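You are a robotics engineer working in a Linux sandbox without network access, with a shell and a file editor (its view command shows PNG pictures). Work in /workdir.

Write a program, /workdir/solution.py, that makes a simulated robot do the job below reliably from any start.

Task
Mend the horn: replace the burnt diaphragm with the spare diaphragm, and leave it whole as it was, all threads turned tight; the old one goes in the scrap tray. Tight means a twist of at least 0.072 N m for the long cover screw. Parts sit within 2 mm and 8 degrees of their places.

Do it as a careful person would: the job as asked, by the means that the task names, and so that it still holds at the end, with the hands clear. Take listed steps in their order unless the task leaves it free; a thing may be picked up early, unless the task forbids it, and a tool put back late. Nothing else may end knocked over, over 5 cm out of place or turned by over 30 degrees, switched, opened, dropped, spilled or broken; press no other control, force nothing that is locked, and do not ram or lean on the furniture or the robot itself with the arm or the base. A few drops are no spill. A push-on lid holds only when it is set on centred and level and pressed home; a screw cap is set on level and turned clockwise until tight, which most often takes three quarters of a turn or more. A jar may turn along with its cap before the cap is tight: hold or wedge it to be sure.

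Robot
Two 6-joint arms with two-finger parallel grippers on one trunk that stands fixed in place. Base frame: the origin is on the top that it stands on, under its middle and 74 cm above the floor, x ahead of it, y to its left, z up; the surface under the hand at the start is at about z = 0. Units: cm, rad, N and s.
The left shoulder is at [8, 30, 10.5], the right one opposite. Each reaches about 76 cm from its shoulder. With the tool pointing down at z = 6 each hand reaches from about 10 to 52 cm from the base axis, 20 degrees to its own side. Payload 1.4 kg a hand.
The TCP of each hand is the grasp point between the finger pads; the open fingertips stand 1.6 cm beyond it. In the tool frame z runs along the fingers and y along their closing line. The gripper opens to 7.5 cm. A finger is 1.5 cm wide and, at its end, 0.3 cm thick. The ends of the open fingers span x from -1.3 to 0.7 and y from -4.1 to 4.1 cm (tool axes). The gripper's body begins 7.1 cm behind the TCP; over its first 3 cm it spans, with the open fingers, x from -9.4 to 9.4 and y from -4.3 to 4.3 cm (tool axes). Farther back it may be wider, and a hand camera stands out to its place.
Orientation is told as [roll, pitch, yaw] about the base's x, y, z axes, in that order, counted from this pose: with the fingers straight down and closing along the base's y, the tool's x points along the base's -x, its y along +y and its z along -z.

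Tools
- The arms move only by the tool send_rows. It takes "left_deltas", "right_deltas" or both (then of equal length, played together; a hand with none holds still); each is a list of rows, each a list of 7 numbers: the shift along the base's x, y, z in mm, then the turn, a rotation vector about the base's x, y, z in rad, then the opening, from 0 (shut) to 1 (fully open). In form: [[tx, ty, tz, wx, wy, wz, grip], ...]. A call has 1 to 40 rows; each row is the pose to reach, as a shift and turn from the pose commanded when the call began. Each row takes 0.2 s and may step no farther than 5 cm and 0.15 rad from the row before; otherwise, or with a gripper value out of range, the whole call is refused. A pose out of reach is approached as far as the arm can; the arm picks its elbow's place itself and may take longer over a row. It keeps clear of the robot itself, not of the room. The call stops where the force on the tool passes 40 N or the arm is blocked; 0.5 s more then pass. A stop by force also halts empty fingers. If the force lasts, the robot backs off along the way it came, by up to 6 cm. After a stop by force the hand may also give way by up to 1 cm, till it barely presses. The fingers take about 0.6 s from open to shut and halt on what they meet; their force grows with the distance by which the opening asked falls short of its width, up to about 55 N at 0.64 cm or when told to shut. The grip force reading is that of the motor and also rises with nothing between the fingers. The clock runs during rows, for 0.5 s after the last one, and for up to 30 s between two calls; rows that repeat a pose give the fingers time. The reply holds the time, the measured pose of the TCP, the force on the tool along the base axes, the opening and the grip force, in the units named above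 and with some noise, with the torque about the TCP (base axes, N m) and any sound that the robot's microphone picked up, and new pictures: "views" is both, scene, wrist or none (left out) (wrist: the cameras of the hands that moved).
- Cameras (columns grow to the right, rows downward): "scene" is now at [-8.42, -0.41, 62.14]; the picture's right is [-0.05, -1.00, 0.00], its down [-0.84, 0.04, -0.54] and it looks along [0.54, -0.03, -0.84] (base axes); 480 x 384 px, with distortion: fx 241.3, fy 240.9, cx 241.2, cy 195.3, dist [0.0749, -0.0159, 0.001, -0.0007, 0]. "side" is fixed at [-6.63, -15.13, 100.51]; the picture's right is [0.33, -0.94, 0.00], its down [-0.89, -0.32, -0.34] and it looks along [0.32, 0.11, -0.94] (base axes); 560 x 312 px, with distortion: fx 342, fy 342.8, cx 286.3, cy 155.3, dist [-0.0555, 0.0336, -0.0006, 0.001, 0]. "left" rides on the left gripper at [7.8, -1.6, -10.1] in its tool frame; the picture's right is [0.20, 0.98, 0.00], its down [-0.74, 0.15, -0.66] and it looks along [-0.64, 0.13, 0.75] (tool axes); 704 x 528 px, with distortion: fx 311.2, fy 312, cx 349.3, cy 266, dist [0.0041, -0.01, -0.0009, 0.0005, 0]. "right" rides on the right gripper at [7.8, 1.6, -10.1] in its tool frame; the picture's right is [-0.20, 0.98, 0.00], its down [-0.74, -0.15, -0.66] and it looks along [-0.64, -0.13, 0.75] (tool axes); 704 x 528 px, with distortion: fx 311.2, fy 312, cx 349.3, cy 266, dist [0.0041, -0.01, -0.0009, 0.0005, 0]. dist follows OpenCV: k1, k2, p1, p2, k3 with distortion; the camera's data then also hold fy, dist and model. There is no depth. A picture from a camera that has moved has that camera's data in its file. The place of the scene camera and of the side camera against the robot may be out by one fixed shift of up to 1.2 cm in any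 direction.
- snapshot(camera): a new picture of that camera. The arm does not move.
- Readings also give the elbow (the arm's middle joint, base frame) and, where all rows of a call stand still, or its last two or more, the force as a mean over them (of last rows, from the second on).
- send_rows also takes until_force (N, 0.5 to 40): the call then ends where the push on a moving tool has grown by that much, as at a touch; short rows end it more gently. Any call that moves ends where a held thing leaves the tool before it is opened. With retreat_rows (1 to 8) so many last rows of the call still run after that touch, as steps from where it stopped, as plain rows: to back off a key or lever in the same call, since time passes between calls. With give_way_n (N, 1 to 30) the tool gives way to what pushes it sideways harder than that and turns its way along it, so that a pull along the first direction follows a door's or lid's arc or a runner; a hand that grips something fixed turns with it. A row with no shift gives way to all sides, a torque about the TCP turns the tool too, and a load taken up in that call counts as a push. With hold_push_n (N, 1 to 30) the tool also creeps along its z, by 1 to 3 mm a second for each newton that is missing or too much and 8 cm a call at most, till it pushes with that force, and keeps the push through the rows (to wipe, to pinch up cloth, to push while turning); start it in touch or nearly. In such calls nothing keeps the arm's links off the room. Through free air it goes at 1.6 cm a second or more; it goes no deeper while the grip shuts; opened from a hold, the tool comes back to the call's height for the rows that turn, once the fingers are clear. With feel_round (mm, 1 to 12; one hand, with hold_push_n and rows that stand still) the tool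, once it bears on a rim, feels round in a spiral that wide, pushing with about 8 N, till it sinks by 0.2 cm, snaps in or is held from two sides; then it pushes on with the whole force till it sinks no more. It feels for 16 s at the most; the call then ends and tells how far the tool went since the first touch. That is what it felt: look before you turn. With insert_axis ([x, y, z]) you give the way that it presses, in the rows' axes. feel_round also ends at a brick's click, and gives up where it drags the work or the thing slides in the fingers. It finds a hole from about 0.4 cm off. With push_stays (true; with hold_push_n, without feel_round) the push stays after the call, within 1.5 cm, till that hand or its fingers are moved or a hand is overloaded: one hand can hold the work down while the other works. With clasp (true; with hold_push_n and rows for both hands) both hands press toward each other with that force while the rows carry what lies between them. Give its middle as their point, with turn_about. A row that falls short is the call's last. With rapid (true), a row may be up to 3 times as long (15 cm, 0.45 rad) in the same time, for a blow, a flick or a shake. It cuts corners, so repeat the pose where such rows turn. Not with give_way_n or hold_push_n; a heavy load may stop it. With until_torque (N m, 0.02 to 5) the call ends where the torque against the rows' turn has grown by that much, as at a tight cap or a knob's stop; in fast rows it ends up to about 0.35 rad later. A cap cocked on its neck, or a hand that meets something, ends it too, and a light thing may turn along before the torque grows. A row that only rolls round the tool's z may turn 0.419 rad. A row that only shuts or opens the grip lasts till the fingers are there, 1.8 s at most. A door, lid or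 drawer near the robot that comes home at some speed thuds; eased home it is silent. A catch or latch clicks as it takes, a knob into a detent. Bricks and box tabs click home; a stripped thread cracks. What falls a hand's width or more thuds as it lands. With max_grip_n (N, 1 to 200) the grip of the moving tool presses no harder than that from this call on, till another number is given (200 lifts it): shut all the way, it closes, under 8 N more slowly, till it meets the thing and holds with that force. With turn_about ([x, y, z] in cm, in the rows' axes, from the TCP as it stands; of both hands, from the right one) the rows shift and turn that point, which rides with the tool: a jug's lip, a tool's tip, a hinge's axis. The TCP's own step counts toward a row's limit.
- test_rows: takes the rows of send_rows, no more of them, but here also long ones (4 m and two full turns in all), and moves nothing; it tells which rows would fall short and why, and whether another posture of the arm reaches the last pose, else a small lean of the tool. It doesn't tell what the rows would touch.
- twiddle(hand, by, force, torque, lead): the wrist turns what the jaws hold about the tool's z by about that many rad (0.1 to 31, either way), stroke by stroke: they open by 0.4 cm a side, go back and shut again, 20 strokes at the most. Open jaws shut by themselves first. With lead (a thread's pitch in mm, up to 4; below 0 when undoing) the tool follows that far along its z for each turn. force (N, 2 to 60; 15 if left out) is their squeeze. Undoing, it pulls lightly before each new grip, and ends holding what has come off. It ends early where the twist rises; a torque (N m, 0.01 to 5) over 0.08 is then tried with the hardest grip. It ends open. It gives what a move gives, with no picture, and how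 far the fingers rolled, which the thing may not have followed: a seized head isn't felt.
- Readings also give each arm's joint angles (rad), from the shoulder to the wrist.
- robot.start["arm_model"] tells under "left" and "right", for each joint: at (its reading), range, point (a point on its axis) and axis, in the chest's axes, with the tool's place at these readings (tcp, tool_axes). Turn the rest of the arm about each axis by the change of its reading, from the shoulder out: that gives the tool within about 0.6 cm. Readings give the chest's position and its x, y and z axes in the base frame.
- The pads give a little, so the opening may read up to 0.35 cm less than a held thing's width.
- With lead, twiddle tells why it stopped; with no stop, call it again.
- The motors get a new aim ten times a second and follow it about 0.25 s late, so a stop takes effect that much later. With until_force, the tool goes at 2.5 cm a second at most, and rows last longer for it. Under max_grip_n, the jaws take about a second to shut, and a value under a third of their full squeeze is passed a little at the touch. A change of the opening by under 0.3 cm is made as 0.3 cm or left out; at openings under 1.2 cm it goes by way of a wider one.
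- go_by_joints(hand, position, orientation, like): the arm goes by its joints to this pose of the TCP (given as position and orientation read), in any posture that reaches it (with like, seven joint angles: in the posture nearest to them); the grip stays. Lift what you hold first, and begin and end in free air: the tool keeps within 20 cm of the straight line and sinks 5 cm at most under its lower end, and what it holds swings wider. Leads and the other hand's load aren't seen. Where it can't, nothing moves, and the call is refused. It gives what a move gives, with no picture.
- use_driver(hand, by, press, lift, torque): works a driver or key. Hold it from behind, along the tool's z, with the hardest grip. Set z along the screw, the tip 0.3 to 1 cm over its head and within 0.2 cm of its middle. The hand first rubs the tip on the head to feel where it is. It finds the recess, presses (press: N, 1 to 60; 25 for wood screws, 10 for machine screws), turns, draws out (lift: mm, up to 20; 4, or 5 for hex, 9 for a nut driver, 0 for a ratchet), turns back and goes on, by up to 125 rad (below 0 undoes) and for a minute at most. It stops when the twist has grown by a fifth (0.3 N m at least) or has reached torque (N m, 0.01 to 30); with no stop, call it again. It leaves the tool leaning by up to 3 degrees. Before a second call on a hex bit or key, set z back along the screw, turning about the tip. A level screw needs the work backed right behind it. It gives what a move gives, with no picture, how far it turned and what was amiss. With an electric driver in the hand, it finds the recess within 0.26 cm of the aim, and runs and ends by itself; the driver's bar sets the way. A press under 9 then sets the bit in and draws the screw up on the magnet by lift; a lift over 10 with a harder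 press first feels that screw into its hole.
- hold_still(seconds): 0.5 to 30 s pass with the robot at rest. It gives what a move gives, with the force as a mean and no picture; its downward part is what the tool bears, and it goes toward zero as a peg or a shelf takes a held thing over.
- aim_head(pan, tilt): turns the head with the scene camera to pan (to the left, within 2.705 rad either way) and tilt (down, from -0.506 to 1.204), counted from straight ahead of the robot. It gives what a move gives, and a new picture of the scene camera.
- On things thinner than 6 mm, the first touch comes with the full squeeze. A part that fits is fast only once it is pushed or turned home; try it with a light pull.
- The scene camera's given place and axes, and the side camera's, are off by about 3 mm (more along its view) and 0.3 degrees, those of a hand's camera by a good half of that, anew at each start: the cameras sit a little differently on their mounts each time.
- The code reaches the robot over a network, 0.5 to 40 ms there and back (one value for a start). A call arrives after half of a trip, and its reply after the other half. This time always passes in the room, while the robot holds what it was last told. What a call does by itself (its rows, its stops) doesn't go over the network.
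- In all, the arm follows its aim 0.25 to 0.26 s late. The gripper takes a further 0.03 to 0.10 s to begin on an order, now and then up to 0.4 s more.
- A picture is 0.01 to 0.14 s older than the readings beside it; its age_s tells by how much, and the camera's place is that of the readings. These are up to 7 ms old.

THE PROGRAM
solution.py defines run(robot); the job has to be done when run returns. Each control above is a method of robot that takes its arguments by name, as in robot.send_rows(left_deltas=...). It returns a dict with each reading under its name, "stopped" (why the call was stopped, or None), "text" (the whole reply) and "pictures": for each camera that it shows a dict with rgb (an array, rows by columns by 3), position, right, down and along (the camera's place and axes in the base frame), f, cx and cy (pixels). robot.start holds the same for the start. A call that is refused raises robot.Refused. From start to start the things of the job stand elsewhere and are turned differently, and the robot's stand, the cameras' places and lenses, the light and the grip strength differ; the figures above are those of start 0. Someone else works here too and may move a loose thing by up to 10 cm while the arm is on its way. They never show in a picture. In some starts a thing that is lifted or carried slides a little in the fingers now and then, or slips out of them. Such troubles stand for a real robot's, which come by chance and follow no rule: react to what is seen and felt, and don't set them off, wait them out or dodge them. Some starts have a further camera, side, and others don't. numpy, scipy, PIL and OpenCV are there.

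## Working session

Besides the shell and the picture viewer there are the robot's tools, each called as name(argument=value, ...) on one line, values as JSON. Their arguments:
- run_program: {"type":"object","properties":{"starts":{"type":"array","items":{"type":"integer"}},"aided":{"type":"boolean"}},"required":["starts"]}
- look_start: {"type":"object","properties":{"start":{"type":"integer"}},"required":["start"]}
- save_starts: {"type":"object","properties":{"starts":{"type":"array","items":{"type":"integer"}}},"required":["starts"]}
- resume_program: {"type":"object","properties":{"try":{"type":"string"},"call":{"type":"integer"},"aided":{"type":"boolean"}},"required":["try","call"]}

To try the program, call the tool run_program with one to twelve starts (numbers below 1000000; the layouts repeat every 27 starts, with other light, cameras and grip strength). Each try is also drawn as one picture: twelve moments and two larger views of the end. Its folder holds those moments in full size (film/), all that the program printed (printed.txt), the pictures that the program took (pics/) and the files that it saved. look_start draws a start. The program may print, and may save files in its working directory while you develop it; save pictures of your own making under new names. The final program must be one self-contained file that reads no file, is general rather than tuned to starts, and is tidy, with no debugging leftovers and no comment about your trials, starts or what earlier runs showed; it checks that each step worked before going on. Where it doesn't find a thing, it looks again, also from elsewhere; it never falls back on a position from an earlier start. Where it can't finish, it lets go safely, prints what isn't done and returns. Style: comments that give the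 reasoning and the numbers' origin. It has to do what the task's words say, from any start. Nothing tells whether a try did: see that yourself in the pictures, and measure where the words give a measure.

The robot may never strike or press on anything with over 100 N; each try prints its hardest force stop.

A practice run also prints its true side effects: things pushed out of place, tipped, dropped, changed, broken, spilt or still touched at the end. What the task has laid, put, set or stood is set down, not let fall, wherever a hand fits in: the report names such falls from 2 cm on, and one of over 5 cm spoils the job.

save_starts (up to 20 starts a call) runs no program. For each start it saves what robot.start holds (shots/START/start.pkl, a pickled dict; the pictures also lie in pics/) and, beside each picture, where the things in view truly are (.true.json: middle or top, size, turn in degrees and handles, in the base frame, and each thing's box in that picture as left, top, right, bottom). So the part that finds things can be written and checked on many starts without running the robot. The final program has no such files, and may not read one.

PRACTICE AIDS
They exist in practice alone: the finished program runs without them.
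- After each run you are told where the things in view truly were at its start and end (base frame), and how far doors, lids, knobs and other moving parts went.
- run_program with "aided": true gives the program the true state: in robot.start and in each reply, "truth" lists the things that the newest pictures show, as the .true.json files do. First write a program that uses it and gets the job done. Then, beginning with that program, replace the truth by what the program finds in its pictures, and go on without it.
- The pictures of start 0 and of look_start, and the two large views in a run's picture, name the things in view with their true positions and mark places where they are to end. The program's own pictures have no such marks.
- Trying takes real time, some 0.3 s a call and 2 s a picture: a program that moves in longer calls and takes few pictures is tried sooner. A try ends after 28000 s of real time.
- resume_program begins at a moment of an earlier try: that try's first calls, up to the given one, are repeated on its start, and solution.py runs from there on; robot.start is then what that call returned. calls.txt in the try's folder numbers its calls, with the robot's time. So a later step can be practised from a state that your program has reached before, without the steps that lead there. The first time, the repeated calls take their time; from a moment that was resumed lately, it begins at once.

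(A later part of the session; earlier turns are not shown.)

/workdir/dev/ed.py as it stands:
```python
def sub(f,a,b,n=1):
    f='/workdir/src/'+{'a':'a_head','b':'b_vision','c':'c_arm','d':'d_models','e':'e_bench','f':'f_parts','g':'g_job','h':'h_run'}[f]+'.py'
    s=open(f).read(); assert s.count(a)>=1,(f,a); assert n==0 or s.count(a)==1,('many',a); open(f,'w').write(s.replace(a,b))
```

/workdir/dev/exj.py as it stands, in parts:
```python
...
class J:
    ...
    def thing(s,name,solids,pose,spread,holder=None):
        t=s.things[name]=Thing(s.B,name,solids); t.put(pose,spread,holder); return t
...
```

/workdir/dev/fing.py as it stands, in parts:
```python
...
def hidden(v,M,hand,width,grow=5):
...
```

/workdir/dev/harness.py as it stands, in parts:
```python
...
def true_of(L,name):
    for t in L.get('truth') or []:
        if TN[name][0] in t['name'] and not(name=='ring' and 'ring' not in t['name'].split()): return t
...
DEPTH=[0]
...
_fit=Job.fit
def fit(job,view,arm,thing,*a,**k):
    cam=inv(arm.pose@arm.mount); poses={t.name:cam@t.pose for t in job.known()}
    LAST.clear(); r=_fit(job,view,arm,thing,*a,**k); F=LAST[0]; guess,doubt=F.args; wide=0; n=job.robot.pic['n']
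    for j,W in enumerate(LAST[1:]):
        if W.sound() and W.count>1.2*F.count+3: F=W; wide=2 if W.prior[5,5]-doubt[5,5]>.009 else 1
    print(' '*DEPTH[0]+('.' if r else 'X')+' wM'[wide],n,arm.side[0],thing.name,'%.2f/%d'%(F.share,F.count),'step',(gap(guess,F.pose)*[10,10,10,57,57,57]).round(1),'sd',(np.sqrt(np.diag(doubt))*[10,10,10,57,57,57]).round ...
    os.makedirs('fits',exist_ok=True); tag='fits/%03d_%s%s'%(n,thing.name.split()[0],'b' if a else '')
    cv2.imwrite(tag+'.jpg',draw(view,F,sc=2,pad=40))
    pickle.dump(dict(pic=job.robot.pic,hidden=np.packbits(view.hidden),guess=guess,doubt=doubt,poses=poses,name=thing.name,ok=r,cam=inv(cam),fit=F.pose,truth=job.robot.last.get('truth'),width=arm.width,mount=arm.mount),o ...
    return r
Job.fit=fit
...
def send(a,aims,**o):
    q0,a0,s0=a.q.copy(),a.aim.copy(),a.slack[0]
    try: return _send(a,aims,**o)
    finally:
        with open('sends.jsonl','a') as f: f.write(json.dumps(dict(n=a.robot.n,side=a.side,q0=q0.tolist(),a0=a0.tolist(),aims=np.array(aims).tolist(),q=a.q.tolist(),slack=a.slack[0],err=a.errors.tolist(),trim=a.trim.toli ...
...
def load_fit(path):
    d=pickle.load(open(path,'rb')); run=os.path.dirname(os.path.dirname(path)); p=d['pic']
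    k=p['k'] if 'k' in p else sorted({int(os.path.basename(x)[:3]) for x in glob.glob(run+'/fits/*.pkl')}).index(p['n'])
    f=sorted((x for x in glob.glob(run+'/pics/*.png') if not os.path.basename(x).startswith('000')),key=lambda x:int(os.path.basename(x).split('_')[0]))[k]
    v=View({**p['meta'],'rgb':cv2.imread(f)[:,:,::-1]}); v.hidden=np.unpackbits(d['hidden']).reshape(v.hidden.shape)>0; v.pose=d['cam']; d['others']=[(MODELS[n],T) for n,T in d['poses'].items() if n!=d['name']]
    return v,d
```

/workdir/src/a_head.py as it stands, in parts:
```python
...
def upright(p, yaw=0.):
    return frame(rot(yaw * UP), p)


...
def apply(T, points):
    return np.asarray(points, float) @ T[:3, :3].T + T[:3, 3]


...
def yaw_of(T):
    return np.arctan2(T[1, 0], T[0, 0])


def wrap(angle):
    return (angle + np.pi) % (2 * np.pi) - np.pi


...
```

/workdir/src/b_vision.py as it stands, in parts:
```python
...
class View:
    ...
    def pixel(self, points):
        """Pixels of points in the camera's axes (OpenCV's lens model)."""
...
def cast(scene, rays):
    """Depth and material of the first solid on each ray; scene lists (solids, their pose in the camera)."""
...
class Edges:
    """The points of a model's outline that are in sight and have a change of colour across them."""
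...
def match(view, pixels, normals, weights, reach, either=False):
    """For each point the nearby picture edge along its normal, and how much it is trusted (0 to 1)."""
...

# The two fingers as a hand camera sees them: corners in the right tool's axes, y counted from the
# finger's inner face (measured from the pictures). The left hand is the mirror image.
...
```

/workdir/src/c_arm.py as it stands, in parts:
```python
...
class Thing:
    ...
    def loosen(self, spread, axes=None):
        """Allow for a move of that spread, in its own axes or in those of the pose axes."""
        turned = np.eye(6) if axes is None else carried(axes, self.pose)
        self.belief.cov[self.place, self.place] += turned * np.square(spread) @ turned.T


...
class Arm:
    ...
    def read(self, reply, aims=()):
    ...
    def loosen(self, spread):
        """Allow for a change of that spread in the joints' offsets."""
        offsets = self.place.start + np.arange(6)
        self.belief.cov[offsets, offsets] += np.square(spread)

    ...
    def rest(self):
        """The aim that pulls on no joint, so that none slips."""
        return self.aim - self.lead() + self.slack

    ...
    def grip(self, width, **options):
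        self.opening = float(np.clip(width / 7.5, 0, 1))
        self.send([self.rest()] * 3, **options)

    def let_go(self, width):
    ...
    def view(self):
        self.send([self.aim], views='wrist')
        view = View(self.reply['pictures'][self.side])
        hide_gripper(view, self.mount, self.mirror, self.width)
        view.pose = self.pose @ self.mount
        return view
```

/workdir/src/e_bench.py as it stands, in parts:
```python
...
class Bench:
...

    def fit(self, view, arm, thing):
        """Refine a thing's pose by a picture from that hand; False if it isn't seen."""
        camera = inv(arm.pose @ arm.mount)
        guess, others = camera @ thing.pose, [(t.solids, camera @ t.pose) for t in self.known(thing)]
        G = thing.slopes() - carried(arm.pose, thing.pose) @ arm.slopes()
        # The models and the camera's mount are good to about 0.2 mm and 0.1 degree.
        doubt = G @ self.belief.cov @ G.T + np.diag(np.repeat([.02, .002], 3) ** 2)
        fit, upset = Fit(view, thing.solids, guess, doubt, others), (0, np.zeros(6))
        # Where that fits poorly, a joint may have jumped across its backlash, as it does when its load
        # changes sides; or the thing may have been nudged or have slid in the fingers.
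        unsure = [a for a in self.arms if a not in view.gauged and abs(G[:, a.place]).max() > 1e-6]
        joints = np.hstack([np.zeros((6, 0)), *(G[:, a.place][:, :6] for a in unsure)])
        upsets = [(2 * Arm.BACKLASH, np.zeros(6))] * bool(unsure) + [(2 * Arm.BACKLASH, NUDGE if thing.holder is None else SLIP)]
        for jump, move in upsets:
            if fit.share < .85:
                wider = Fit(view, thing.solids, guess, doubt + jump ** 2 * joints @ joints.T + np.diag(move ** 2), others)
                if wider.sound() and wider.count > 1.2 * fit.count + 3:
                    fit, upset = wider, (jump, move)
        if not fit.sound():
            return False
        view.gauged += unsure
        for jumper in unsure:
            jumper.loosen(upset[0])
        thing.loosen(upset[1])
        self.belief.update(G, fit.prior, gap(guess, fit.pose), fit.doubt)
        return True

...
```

View /workdir/v/a.png

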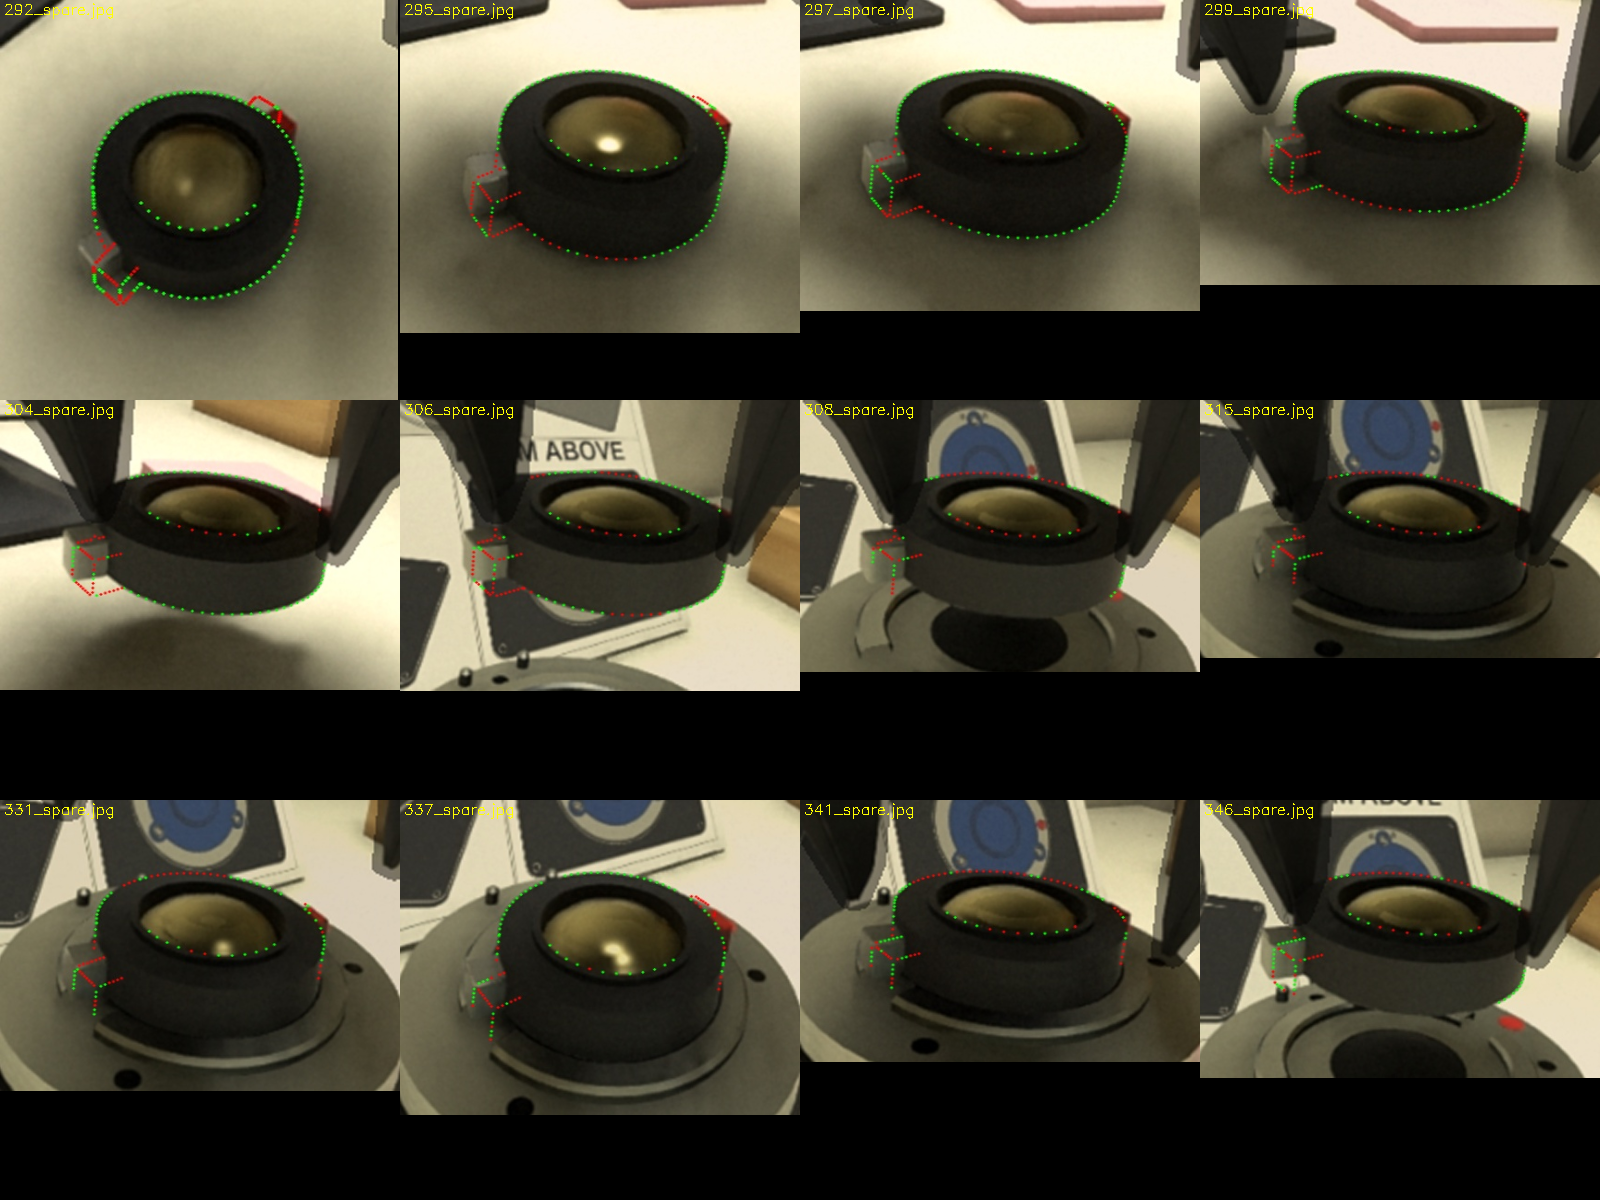

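```bash
cd /workdir/dev; cat > t36.py <<'E'
from harness import *
def scan(view,solids,T,others,turns):
    # edge score
    es=[];rs=[]
    corners=view.pixel(apply(T,[[x,y,z] for x in(-3.6,3.6) for y in(-3.6,3.6) for z in(0,1)]))
    lo,hi=np.floor(corners.min(0)).astype(int).clip(0),np.ceil(corners.max(0)).astype(int)
    c=view.colour[lo[1]:hi[1],lo[0]:hi[0]]; red=c[...,2]/(c[...,0]+15)
    m=(red>.35)&~view.hidden[lo[1]:hi[1],lo[0]:hi[0]]; px=np.argwhere(m)[:,::-1]+lo; w=red[m]
    rays=view.ray(px) if len(px) else None
    for t in turns:
        P=T@upright(0*UP,t); E=Edges(view,solids,P,others); k=np.linalg.norm(E.points[:,:2],axis=1)>2.85
        if k.sum()>2:
            aims,tr=match(view,E.pixels[k],E.normals[k],E.weights[k],2,E.shiny[k]); miss=((aims-E.pixels[k])*E.normals[k]).sum(1)
            es.append((tr*np.exp(-miss**2/1.5)).sum()/(k.sum()+10))
        else: es.append(0)
        rs.append(0 if rays is None else (w*(cast([(solids,P)],rays)[1]==7)).sum())
    return np.array(es),np.array(rs),len(px)
turns=np.radians(np.arange(-30,30.1,1.5))
for run in sys.argv[1:]:
  for f in sorted(glob.glob('/workdir/runs/%s/fits/*_spare.pkl'%run)+glob.glob('/workdir/runs/%s/fits/*_burnt.pkl'%run))[:45]:
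    v,d=load_fit(f); x=true_of(d,d['name'])
    if not x: continue
    e=np.degrees(wrap(yaw_of(d['cam']@d['fit'])-np.radians(x['yaw']+90)))
    es,rs,n=scan(v,MODELS[d['name']],d['fit'],d['others'],turns); D=np.degrees(turns)
    r=(D*rs**6).sum()/(rs**6).sum() if rs.max()>0 else np.nan
    far=abs(D-D[es.argmax()])>5
    print(run,os.path.basename(f),'err %5.1f | edge %5.1f (%.2f next %.2f) | red %5.1f (%.0f of %d px)'%(e,e+D[es.argmax()],es.max(),es[far].max(),e+r,rs.max(),n))
E
python t36.py 031_start2 031_start1 027_start0
```

```text
031_start2 017_spare.pkl err   2.8 | edge   2.8 (0.60 next 0.35) | red   2.3 (136 of 260 px)
031_start2 020_spare.pkl err   2.1 | edge   2.1 (0.59 next 0.18) | red   1.4 (632 of 938 px)
031_start2 022_spare.pkl err   1.5 | edge   1.5 (0.60 next 0.23) | red   0.6 (641 of 847 px)
031_start2 024_spare.pkl err   1.0 | edge   1.0 (0.58 next 0.19) | red   0.2 (631 of 829 px)
031_start2 033_spare.pkl err   0.1 | edge   0.1 (0.64 next 0.32) | red  -0.6 (136 of 177 px)
031_start2 036_spare.pkl err   0.2 | edge   0.2 (0.52 next 0.20) | red  -0.4 (658 of 1003 px)
031_start2 038_spare.pkl err   0.4 | edge   0.4 (0.58 next 0.22) | red  -0.3 (672 of 918 px)
031_start2 040_spare.pkl err  -0.3 | edge  -0.3 (0.53 next 0.22) | red  -0.8 (639 of 825 px)
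031_start2 045_spare.pkl err   2.1 | edge   2.1 (0.66 next 0.22) | red   2.6 (758 of 853 px)
031_start2 047_spare.pkl err  -2.8 | edge  -2.8 (0.71 next 0.25) | red  -3.3 (875 of 1010 px)
031_start2 055_spare.pkl err  -1.6 | edge  -1.6 (0.57 next 0.24) | red  -2.2 (665 of 800 px)
031_start2 058_spare.pkl err  -0.9 | edge  -0.9 (0.44 next 0.16) | red  -0.7 (229 of 352 px)
031_start2 233_burnt.pkl err   0.0 | edge   0.0 (0.46 next 0.32) | red -11.6 (64 of 158 px)
031_start2 235_burnt.pkl err  -0.0 | edge  -0.0 (0.40 next 0.25) | red -17.6 (39 of 88 px)
031_start2 237_burnt.pkl err  -0.0 | edge  -0.0 (0.49 next 0.28) | red -22.2 (7 of 17 px)
031_start2 249_burnt.pkl err  -0.0 | edge  -0.0 (0.49 next 0.28) | red  -9.6 (70 of 166 px)
031_start2 251_burnt.pkl err  -0.0 | edge  -0.0 (0.50 next 0.29) | red -18.9 (20 of 45 px)
031_start2 253_burnt.pkl err  -0.0 | edge   1.5 (0.42 next 0.32) | red -21.7 (1 of 5 px)
031_start2 265_burnt.pkl err  -0.1 | edge  -0.1 (0.45 next 0.29) | red -10.0 (73 of 169 px)
031_start2 267_burnt.pkl err  -0.1 | edge  -0.1 (0.46 next 0.32) | red -16.7 (36 of 83 px)
031_start2 269_burnt.pkl err  -0.1 | edge  -0.1 (0.46 next 0.29) | red -21.1 (0 of 3 px)
031_start2 276_burnt.pkl err  -0.1 | edge  -0.1 (0.75 next 0.33) | red   nan (0 of 103 px)
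031_start2 280_burnt.pkl err   0.3 | edge   0.3 (0.48 next 0.24) | red -29.7 (1 of 13737 px)
031_start2 289_burnt.pkl err  -0.4 | edge  -0.4 (0.64 next 0.28) | red -28.2 (279 of 32436 px)
031_start2 292_spare.pkl err  10.7 | edge  -1.3 (0.50 next 0.28) | red  -0.8 (70 of 92 px)
031_start2 295_spare.pkl err  10.7 | edge   0.2 (0.55 next 0.29) | red  -0.9 (69 of 102 px)
031_start2 297_spare.pkl err  10.8 | edge  -1.2 (0.53 next 0.32) | red  -1.7 (39 of 71 px)
031_start2 299_spare.pkl err  10.9 | edge  -1.1 (0.52 next 0.35) | red  -4.6 (5 of 14 px)
031_start2 304_spare.pkl err  10.3 | edge  -1.7 (0.63 next 0.40) | red   1.6 (2 of 124 px)
031_start2 306_spare.pkl err  10.6 | edge   0.1 (0.41 next 0.41) | red   0.8 (1 of 4 px)
031_start2 308_spare.pkl err  10.3 | edge  10.3 (0.24 next 0.24) | red   nan (0 of 48 px)
031_start2 310_spare.pkl err  10.4 | edge  10.4 (0.31 next 0.30) | red   nan (0 of 0 px)
031_start2 311_spare.pkl err  10.9 | edge  -1.1 (0.39 next 0.30) | red   nan (0 of 0 px)
031_start2 315_spare.pkl err  11.9 | edge  -1.6 (0.47 next 0.33) | red   nan (0 of 0 px)
031_start2 319_spare.pkl err  11.3 | edge  -0.7 (0.48 next 0.32) | red   nan (0 of 0 px)
031_start2 323_spare.pkl err  11.3 | edge  -0.7 (0.50 next 0.32) | red   nan (0 of 0 px)
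031_start2 331_spare.pkl err  13.2 | edge  -0.3 (0.59 next 0.27) | red  -1.1 (34 of 65 px)
031_start2 337_spare.pkl err  13.4 | edge  -0.1 (0.42 next 0.26) | red  -1.0 (87 of 140 px)
031_start2 339_spare.pkl err  13.4 | edge   1.4 (0.44 next 0.28) | red  -2.9 (33 of 66 px)
031_start2 341_spare.pkl err  13.4 | edge   1.4 (0.43 next 0.32) | red  -6.6 (5 of 13 px)
031_start2 346_spare.pkl err  13.8 | edge  -1.2 (0.53 next 0.44) | red   nan (0 of 96 px)
031_start2 348_spare.pkl err  13.4 | edge  -1.6 (0.55 next 0.46) | red   nan (0 of 103 px)
031_start2 350_spare.pkl err  13.1 | edge  -1.9 (0.47 next 0.40) | red   nan (0 of 103 px)
031_start2 352_spare.pkl err  13.4 | edge  -1.6 (0.40 next 0.34) | red   nan (0 of 0 px)
031_start2 357_spare.pkl err  13.5 | edge   0.0 (0.35 next 0.24) | red   nan (0 of 0 px)
031_start1 020_spare.pkl err   6.2 | edge  -2.8 (0.53 next 0.35) | red  -1.3 (196 of 262 px)
031_start1 023_spare.pkl err   6.4 | edge  -2.6 (0.56 next 0.23) | red  -1.5 (572 of 675 px)
031_start1 025_spare.pkl err   6.6 | edge  -2.4 (0.55 next 0.26) | red  -1.4 (619 of 711 px)
031_start1 027_spare.pkl err   6.7 | edge  -2.3 (0.48 next 0.14) | red  -1.2 (616 of 742 px)
031_start1 035_spare.pkl err  -2.8 | edge  -2.8 (0.44 next 0.39) | red  -1.2 (202 of 264 px)
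031_start1 243_burnt.pkl err  -1.3 | edge  -1.3 (0.52 next 0.31) | red -11.5 (79 of 184 px)
031_start1 245_burnt.pkl err  -1.4 | edge  -1.4 (0.43 next 0.37) | red -16.7 (50 of 119 px)
031_start1 247_burnt.pkl err  -1.4 | edge  -4.4 (0.45 next 0.40) | red -22.6 (13 of 30 px)
031_start1 258_burnt.pkl err  -1.4 | edge  -1.4 (0.56 next 0.29) | red -10.7 (85 of 194 px)
031_start1 260_burnt.pkl err  -1.4 | edge  -1.4 (0.41 next 0.28) | red -19.3 (35 of 76 px)
031_start1 262_burnt.pkl err  -1.5 | edge  -4.5 (0.38 next 0.35) | red -23.1 (14 of 29 px)
031_start1 274_burnt.pkl err  -1.4 | edge  -1.4 (0.56 next 0.32) | red -11.3 (82 of 196 px)
031_start1 276_burnt.pkl err  -1.4 | edge  -1.4 (0.50 next 0.37) | red -18.3 (42 of 96 px)
031_start1 278_burnt.pkl err  -1.4 | edge  -1.4 (0.51 next 0.35) | red -23.1 (8 of 17 px)
031_start1 290_burnt.pkl err  -1.5 | edge  -1.5 (0.43 next 0.32) | red -11.0 (83 of 190 px)
031_start1 292_burnt.pkl err  -1.5 | edge  -1.5 (0.43 next 0.33) | red -18.7 (40 of 96 px)
031_start1 294_burnt.pkl err  -1.5 | edge  -1.5 (0.40 next 0.29) | red -22.7 (10 of 24 px)
031_start1 307_burnt.pkl err  -1.5 | edge  -1.5 (0.57 next 0.33) | red -10.7 (83 of 193 px)
031_start1 309_burnt.pkl err  -1.4 | edge  -1.4 (0.49 next 0.35) | red -19.0 (35 of 80 px)
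031_start1 311_burnt.pkl err  -0.9 | edge  -0.9 (0.52 next 0.31) | red -23.4 (10 of 23 px)
031_start1 323_burnt.pkl err  -1.1 | edge  -1.1 (0.46 next 0.30) | red -10.7 (79 of 194 px)
031_start1 325_burnt.pkl err  -1.1 | edge  -1.1 (0.57 next 0.36) | red -17.8 (49 of 125 px)
031_start1 327_burnt.pkl err  -1.1 | edge  -1.1 (0.52 next 0.36) | red -21.8 (20 of 39 px)
031_start1 340_burnt.pkl err  -1.1 | edge  -1.1 (0.47 next 0.27) | red -10.7 (82 of 200 px)
031_start1 342_burnt.pkl err  -1.1 | edge  -1.1 (0.49 next 0.33) | red -18.0 (47 of 116 px)
031_start1 344_burnt.pkl err  -1.2 | edge  -1.2 (0.57 next 0.33) | red -22.9 (18 of 33 px)
027_start0 211_burnt.pkl err  -0.2 | edge  -0.2 (0.51 next 0.35) | red -10.1 (80 of 270 px)
027_start0 213_burnt.pkl err  -0.2 | edge  -0.2 (0.50 next 0.31) | red -16.5 (42 of 137 px)
027_start0 215_burnt.pkl err  -0.4 | edge  -0.4 (0.48 next 0.32) | red   nan (0 of 4 px)
027_start0 220_burnt.pkl err  -0.0 | edge  -0.0 (0.52 next 0.26) | red   nan (0 of 126 px)
027_start0 224_burnt.pkl err   0.1 | edge   0.1 (0.62 next 0.26) | red   nan (0 of 12865 px)
027_start0 233_burnt.pkl err  -1.3 | edge  -1.3 (0.55 next 0.37) | red -29.3 (282 of 26278 px)
027_start0 236_spare.pkl err  -1.6 | edge  -1.6 (0.60 next 0.33) | red  -0.4 (313 of 327 px)
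027_start0 239_spare.pkl err  -1.6 | edge  -1.6 (0.53 next 0.31) | red  -1.9 (41 of 73 px)
027_start0 241_spare.pkl err  -1.7 | edge  -1.7 (0.57 next 0.34) | red  -2.4 (10 of 33 px)
027_start0 243_spare.pkl err  -1.5 | edge  -1.5 (0.65 next 0.31) | red   nan (0 of 0 px)
027_start0 250_spare.pkl err  -8.6 | edge  -8.6 (0.56 next 0.24) | red   nan (0 of 0 px)
027_start0 252_spare.pkl err  -0.0 | edge  -0.0 (0.55 next 0.26) | red   nan (0 of 120 px)
027_start0 254_spare.pkl err  -0.5 | edge   1.0 (0.46 next 0.30) | red   nan (0 of 26 px)
027_start0 256_spare.pkl err  -1.5 | edge  -1.5 (0.45 next 0.30) | red   nan (0 of 2 px)
027_start0 260_spare.pkl err  -0.8 | edge  -0.8 (0.48 next 0.27) | red   nan (0 of 0 px)
027_start0 263_spare.pkl err  -0.8 | edge  -0.8 (0.41 next 0.35) | red   nan (0 of 0 px)
027_start0 268_spare.pkl err  -0.4 | edge  -0.4 (0.47 next 0.29) | red -13.1 (13 of 42 px)
```

```bash
cd /workdir/dev; cat > e4.py <<'E'
from ed import sub
sub('c','''        self.send([self.rest()] * 3, **options)
''','''        # Under a force limit the fingers may still be on their way when a call ends.
        for _ in range(5):
            before = self.width
            self.send([self.rest()] * 3, **options)
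            if min(abs(self.width - width), abs(self.width - before)) < .15:
                break
''')
sub('b','''# The two fingers as a hand camera sees them''','''def tab_turn(view, solids, T, others):
    """By how much a diaphragm fitted at T is turned wrong; 0 unless its tabs clearly fit better elsewhere.

    Its round outline fits at any turn, and a fit may lay one side of a tab on the other side.
    """
    turns, scores = np.radians(np.arange(-30, 31, 1.5)), []
    for turn in turns:
        edges = Edges(view, solids, T @ upright(0 * UP, turn), others)
        tabs = np.linalg.norm(edges.points[:, :2], axis=1) > 2.85
        if tabs.sum() < 3:
            scores.append(0)
            continue
        aims, trust = match(view, edges.pixels[tabs], edges.normals[tabs], edges.weights[tabs], 2, edges.shiny[tabs])
        scores.append(trust @ np.exp(-((aims - edges.pixels[tabs]) ** 2).sum(1) / 1.5) / (tabs.sum() + 10))
    here = np.max(scores, where=abs(turns) < .06, initial=.25)
    return turns[np.argmax(scores)] if max(scores) > 1.3 * here else 0


# The two fingers as a hand camera sees them''')
sub('e','''        fit, upset = Fit(view, thing.solids, guess, doubt, others), (0, np.zeros(6))
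''','''        fit, upset = Fit(view, thing.solids, guess, doubt, others), (0, np.zeros(6))
        turn = tab_turn(view, thing.solids, fit.pose, others) if thing in self.diaphragms and not again else 0
        if turn:
            thing.local = thing.local @ upright(0 * UP, turn + gap(guess, fit.pose)[5])
            thing.loosen([0, 0, 0, 0, 0, .04])
            return self.fit(view, arm, thing, again=True)
''')
sub('e','def fit(self, view, arm, thing):','def fit(self, view, arm, thing, again=False):')
E
python e4.py; python - <<'E'
import re
s=open('/workdir/dev/harness.py').read()
s=s.replace("""    LAST.clear(); r=_fit(job,view,arm,thing,*a,**k); F=LAST[0]""","""    if k.get('again'): print(' '*DEPTH[0]+'TURN again')
    LAST.clear(); r=_fit(job,view,arm,thing,*a,**k)
    if not LAST: return r
    F=LAST[0]""").replace("""width=arm.width,mount=arm.mount),open(tag+'.pkl','wb'))
    return r""","""width=arm.width,mount=arm.mount),open(tag+'.pkl','wb'))
    LAST.clear(); return r""")
open('/workdir/dev/harness.py','w').write(s)
E
cat > t37.py <<'E'
from harness import *
for run in sys.argv[1:]:
  for f in sorted(glob.glob('/workdir/runs/%s/fits/*_spare.pkl'%run)+glob.glob('/workdir/runs/%s/fits/*_burnt.pkl'%run))[:45]:
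    v,d=load_fit(f); x=true_of(d,d['name'])
    if not x: continue
    e=np.degrees(wrap(yaw_of(d['cam']@d['fit'])-np.radians(x['yaw']+90))); t0=time.time()
    t=np.degrees(tab_turn(v,MODELS[d['name']],d['fit'],d['others']))
    if t or abs(e)>4: print(run,os.path.basename(f),'err %5.1f -> %5.1f  %.2fs'%(e,e+t,time.time()-t0))
E
python t37.py 031_start2 031_start1 027_start0
```

```text
031_start2 292_spare.pkl err  10.7 ->  -1.3  0.35s
031_start2 295_spare.pkl err  10.7 ->   0.2  0.34s
031_start2 297_spare.pkl err  10.8 ->  -1.2  0.33s
031_start2 299_spare.pkl err  10.9 ->  -1.1  0.34s
031_start2 304_spare.pkl err  10.3 ->  -1.7  0.31s
031_start2 306_spare.pkl err  10.6 ->   0.1  0.31s
031_start2 308_spare.pkl err  10.3 ->  10.3  0.31s
031_start2 310_spare.pkl err  10.4 ->  10.4  0.31s
031_start2 311_spare.pkl err  10.9 ->  -1.1  0.32s
031_start2 315_spare.pkl err  11.9 ->  -1.6  0.31s
031_start2 319_spare.pkl err  11.3 ->  -0.7  0.32s
031_start2 323_spare.pkl err  11.3 ->  -0.7  0.31s
031_start2 331_spare.pkl err  13.2 ->  -0.3  0.32s
031_start2 337_spare.pkl err  13.4 ->  -0.1  0.33s
031_start2 339_spare.pkl err  13.4 ->   1.4  0.34s
031_start2 341_spare.pkl err  13.4 ->   1.4  0.34s
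031_start2 346_spare.pkl err  13.8 ->  13.8  0.30s
031_start2 348_spare.pkl err  13.4 ->  -1.6  0.31s
031_start2 350_spare.pkl err  13.1 ->  13.1  0.31s
031_start2 352_spare.pkl err  13.4 ->  -1.6  0.30s
031_start2 357_spare.pkl err  13.5 ->   0.0  0.31s
031_start1 020_spare.pkl err   6.2 ->  -2.8  0.29s
031_start1 023_spare.pkl err   6.4 ->  -2.6  0.28s
031_start1 025_spare.pkl err   6.6 ->  -2.4  0.29s
031_start1 027_spare.pkl err   6.7 ->  -2.3  0.29s
027_start0 250_spare.pkl err  -8.6 ->  -8.6  0.29s
```

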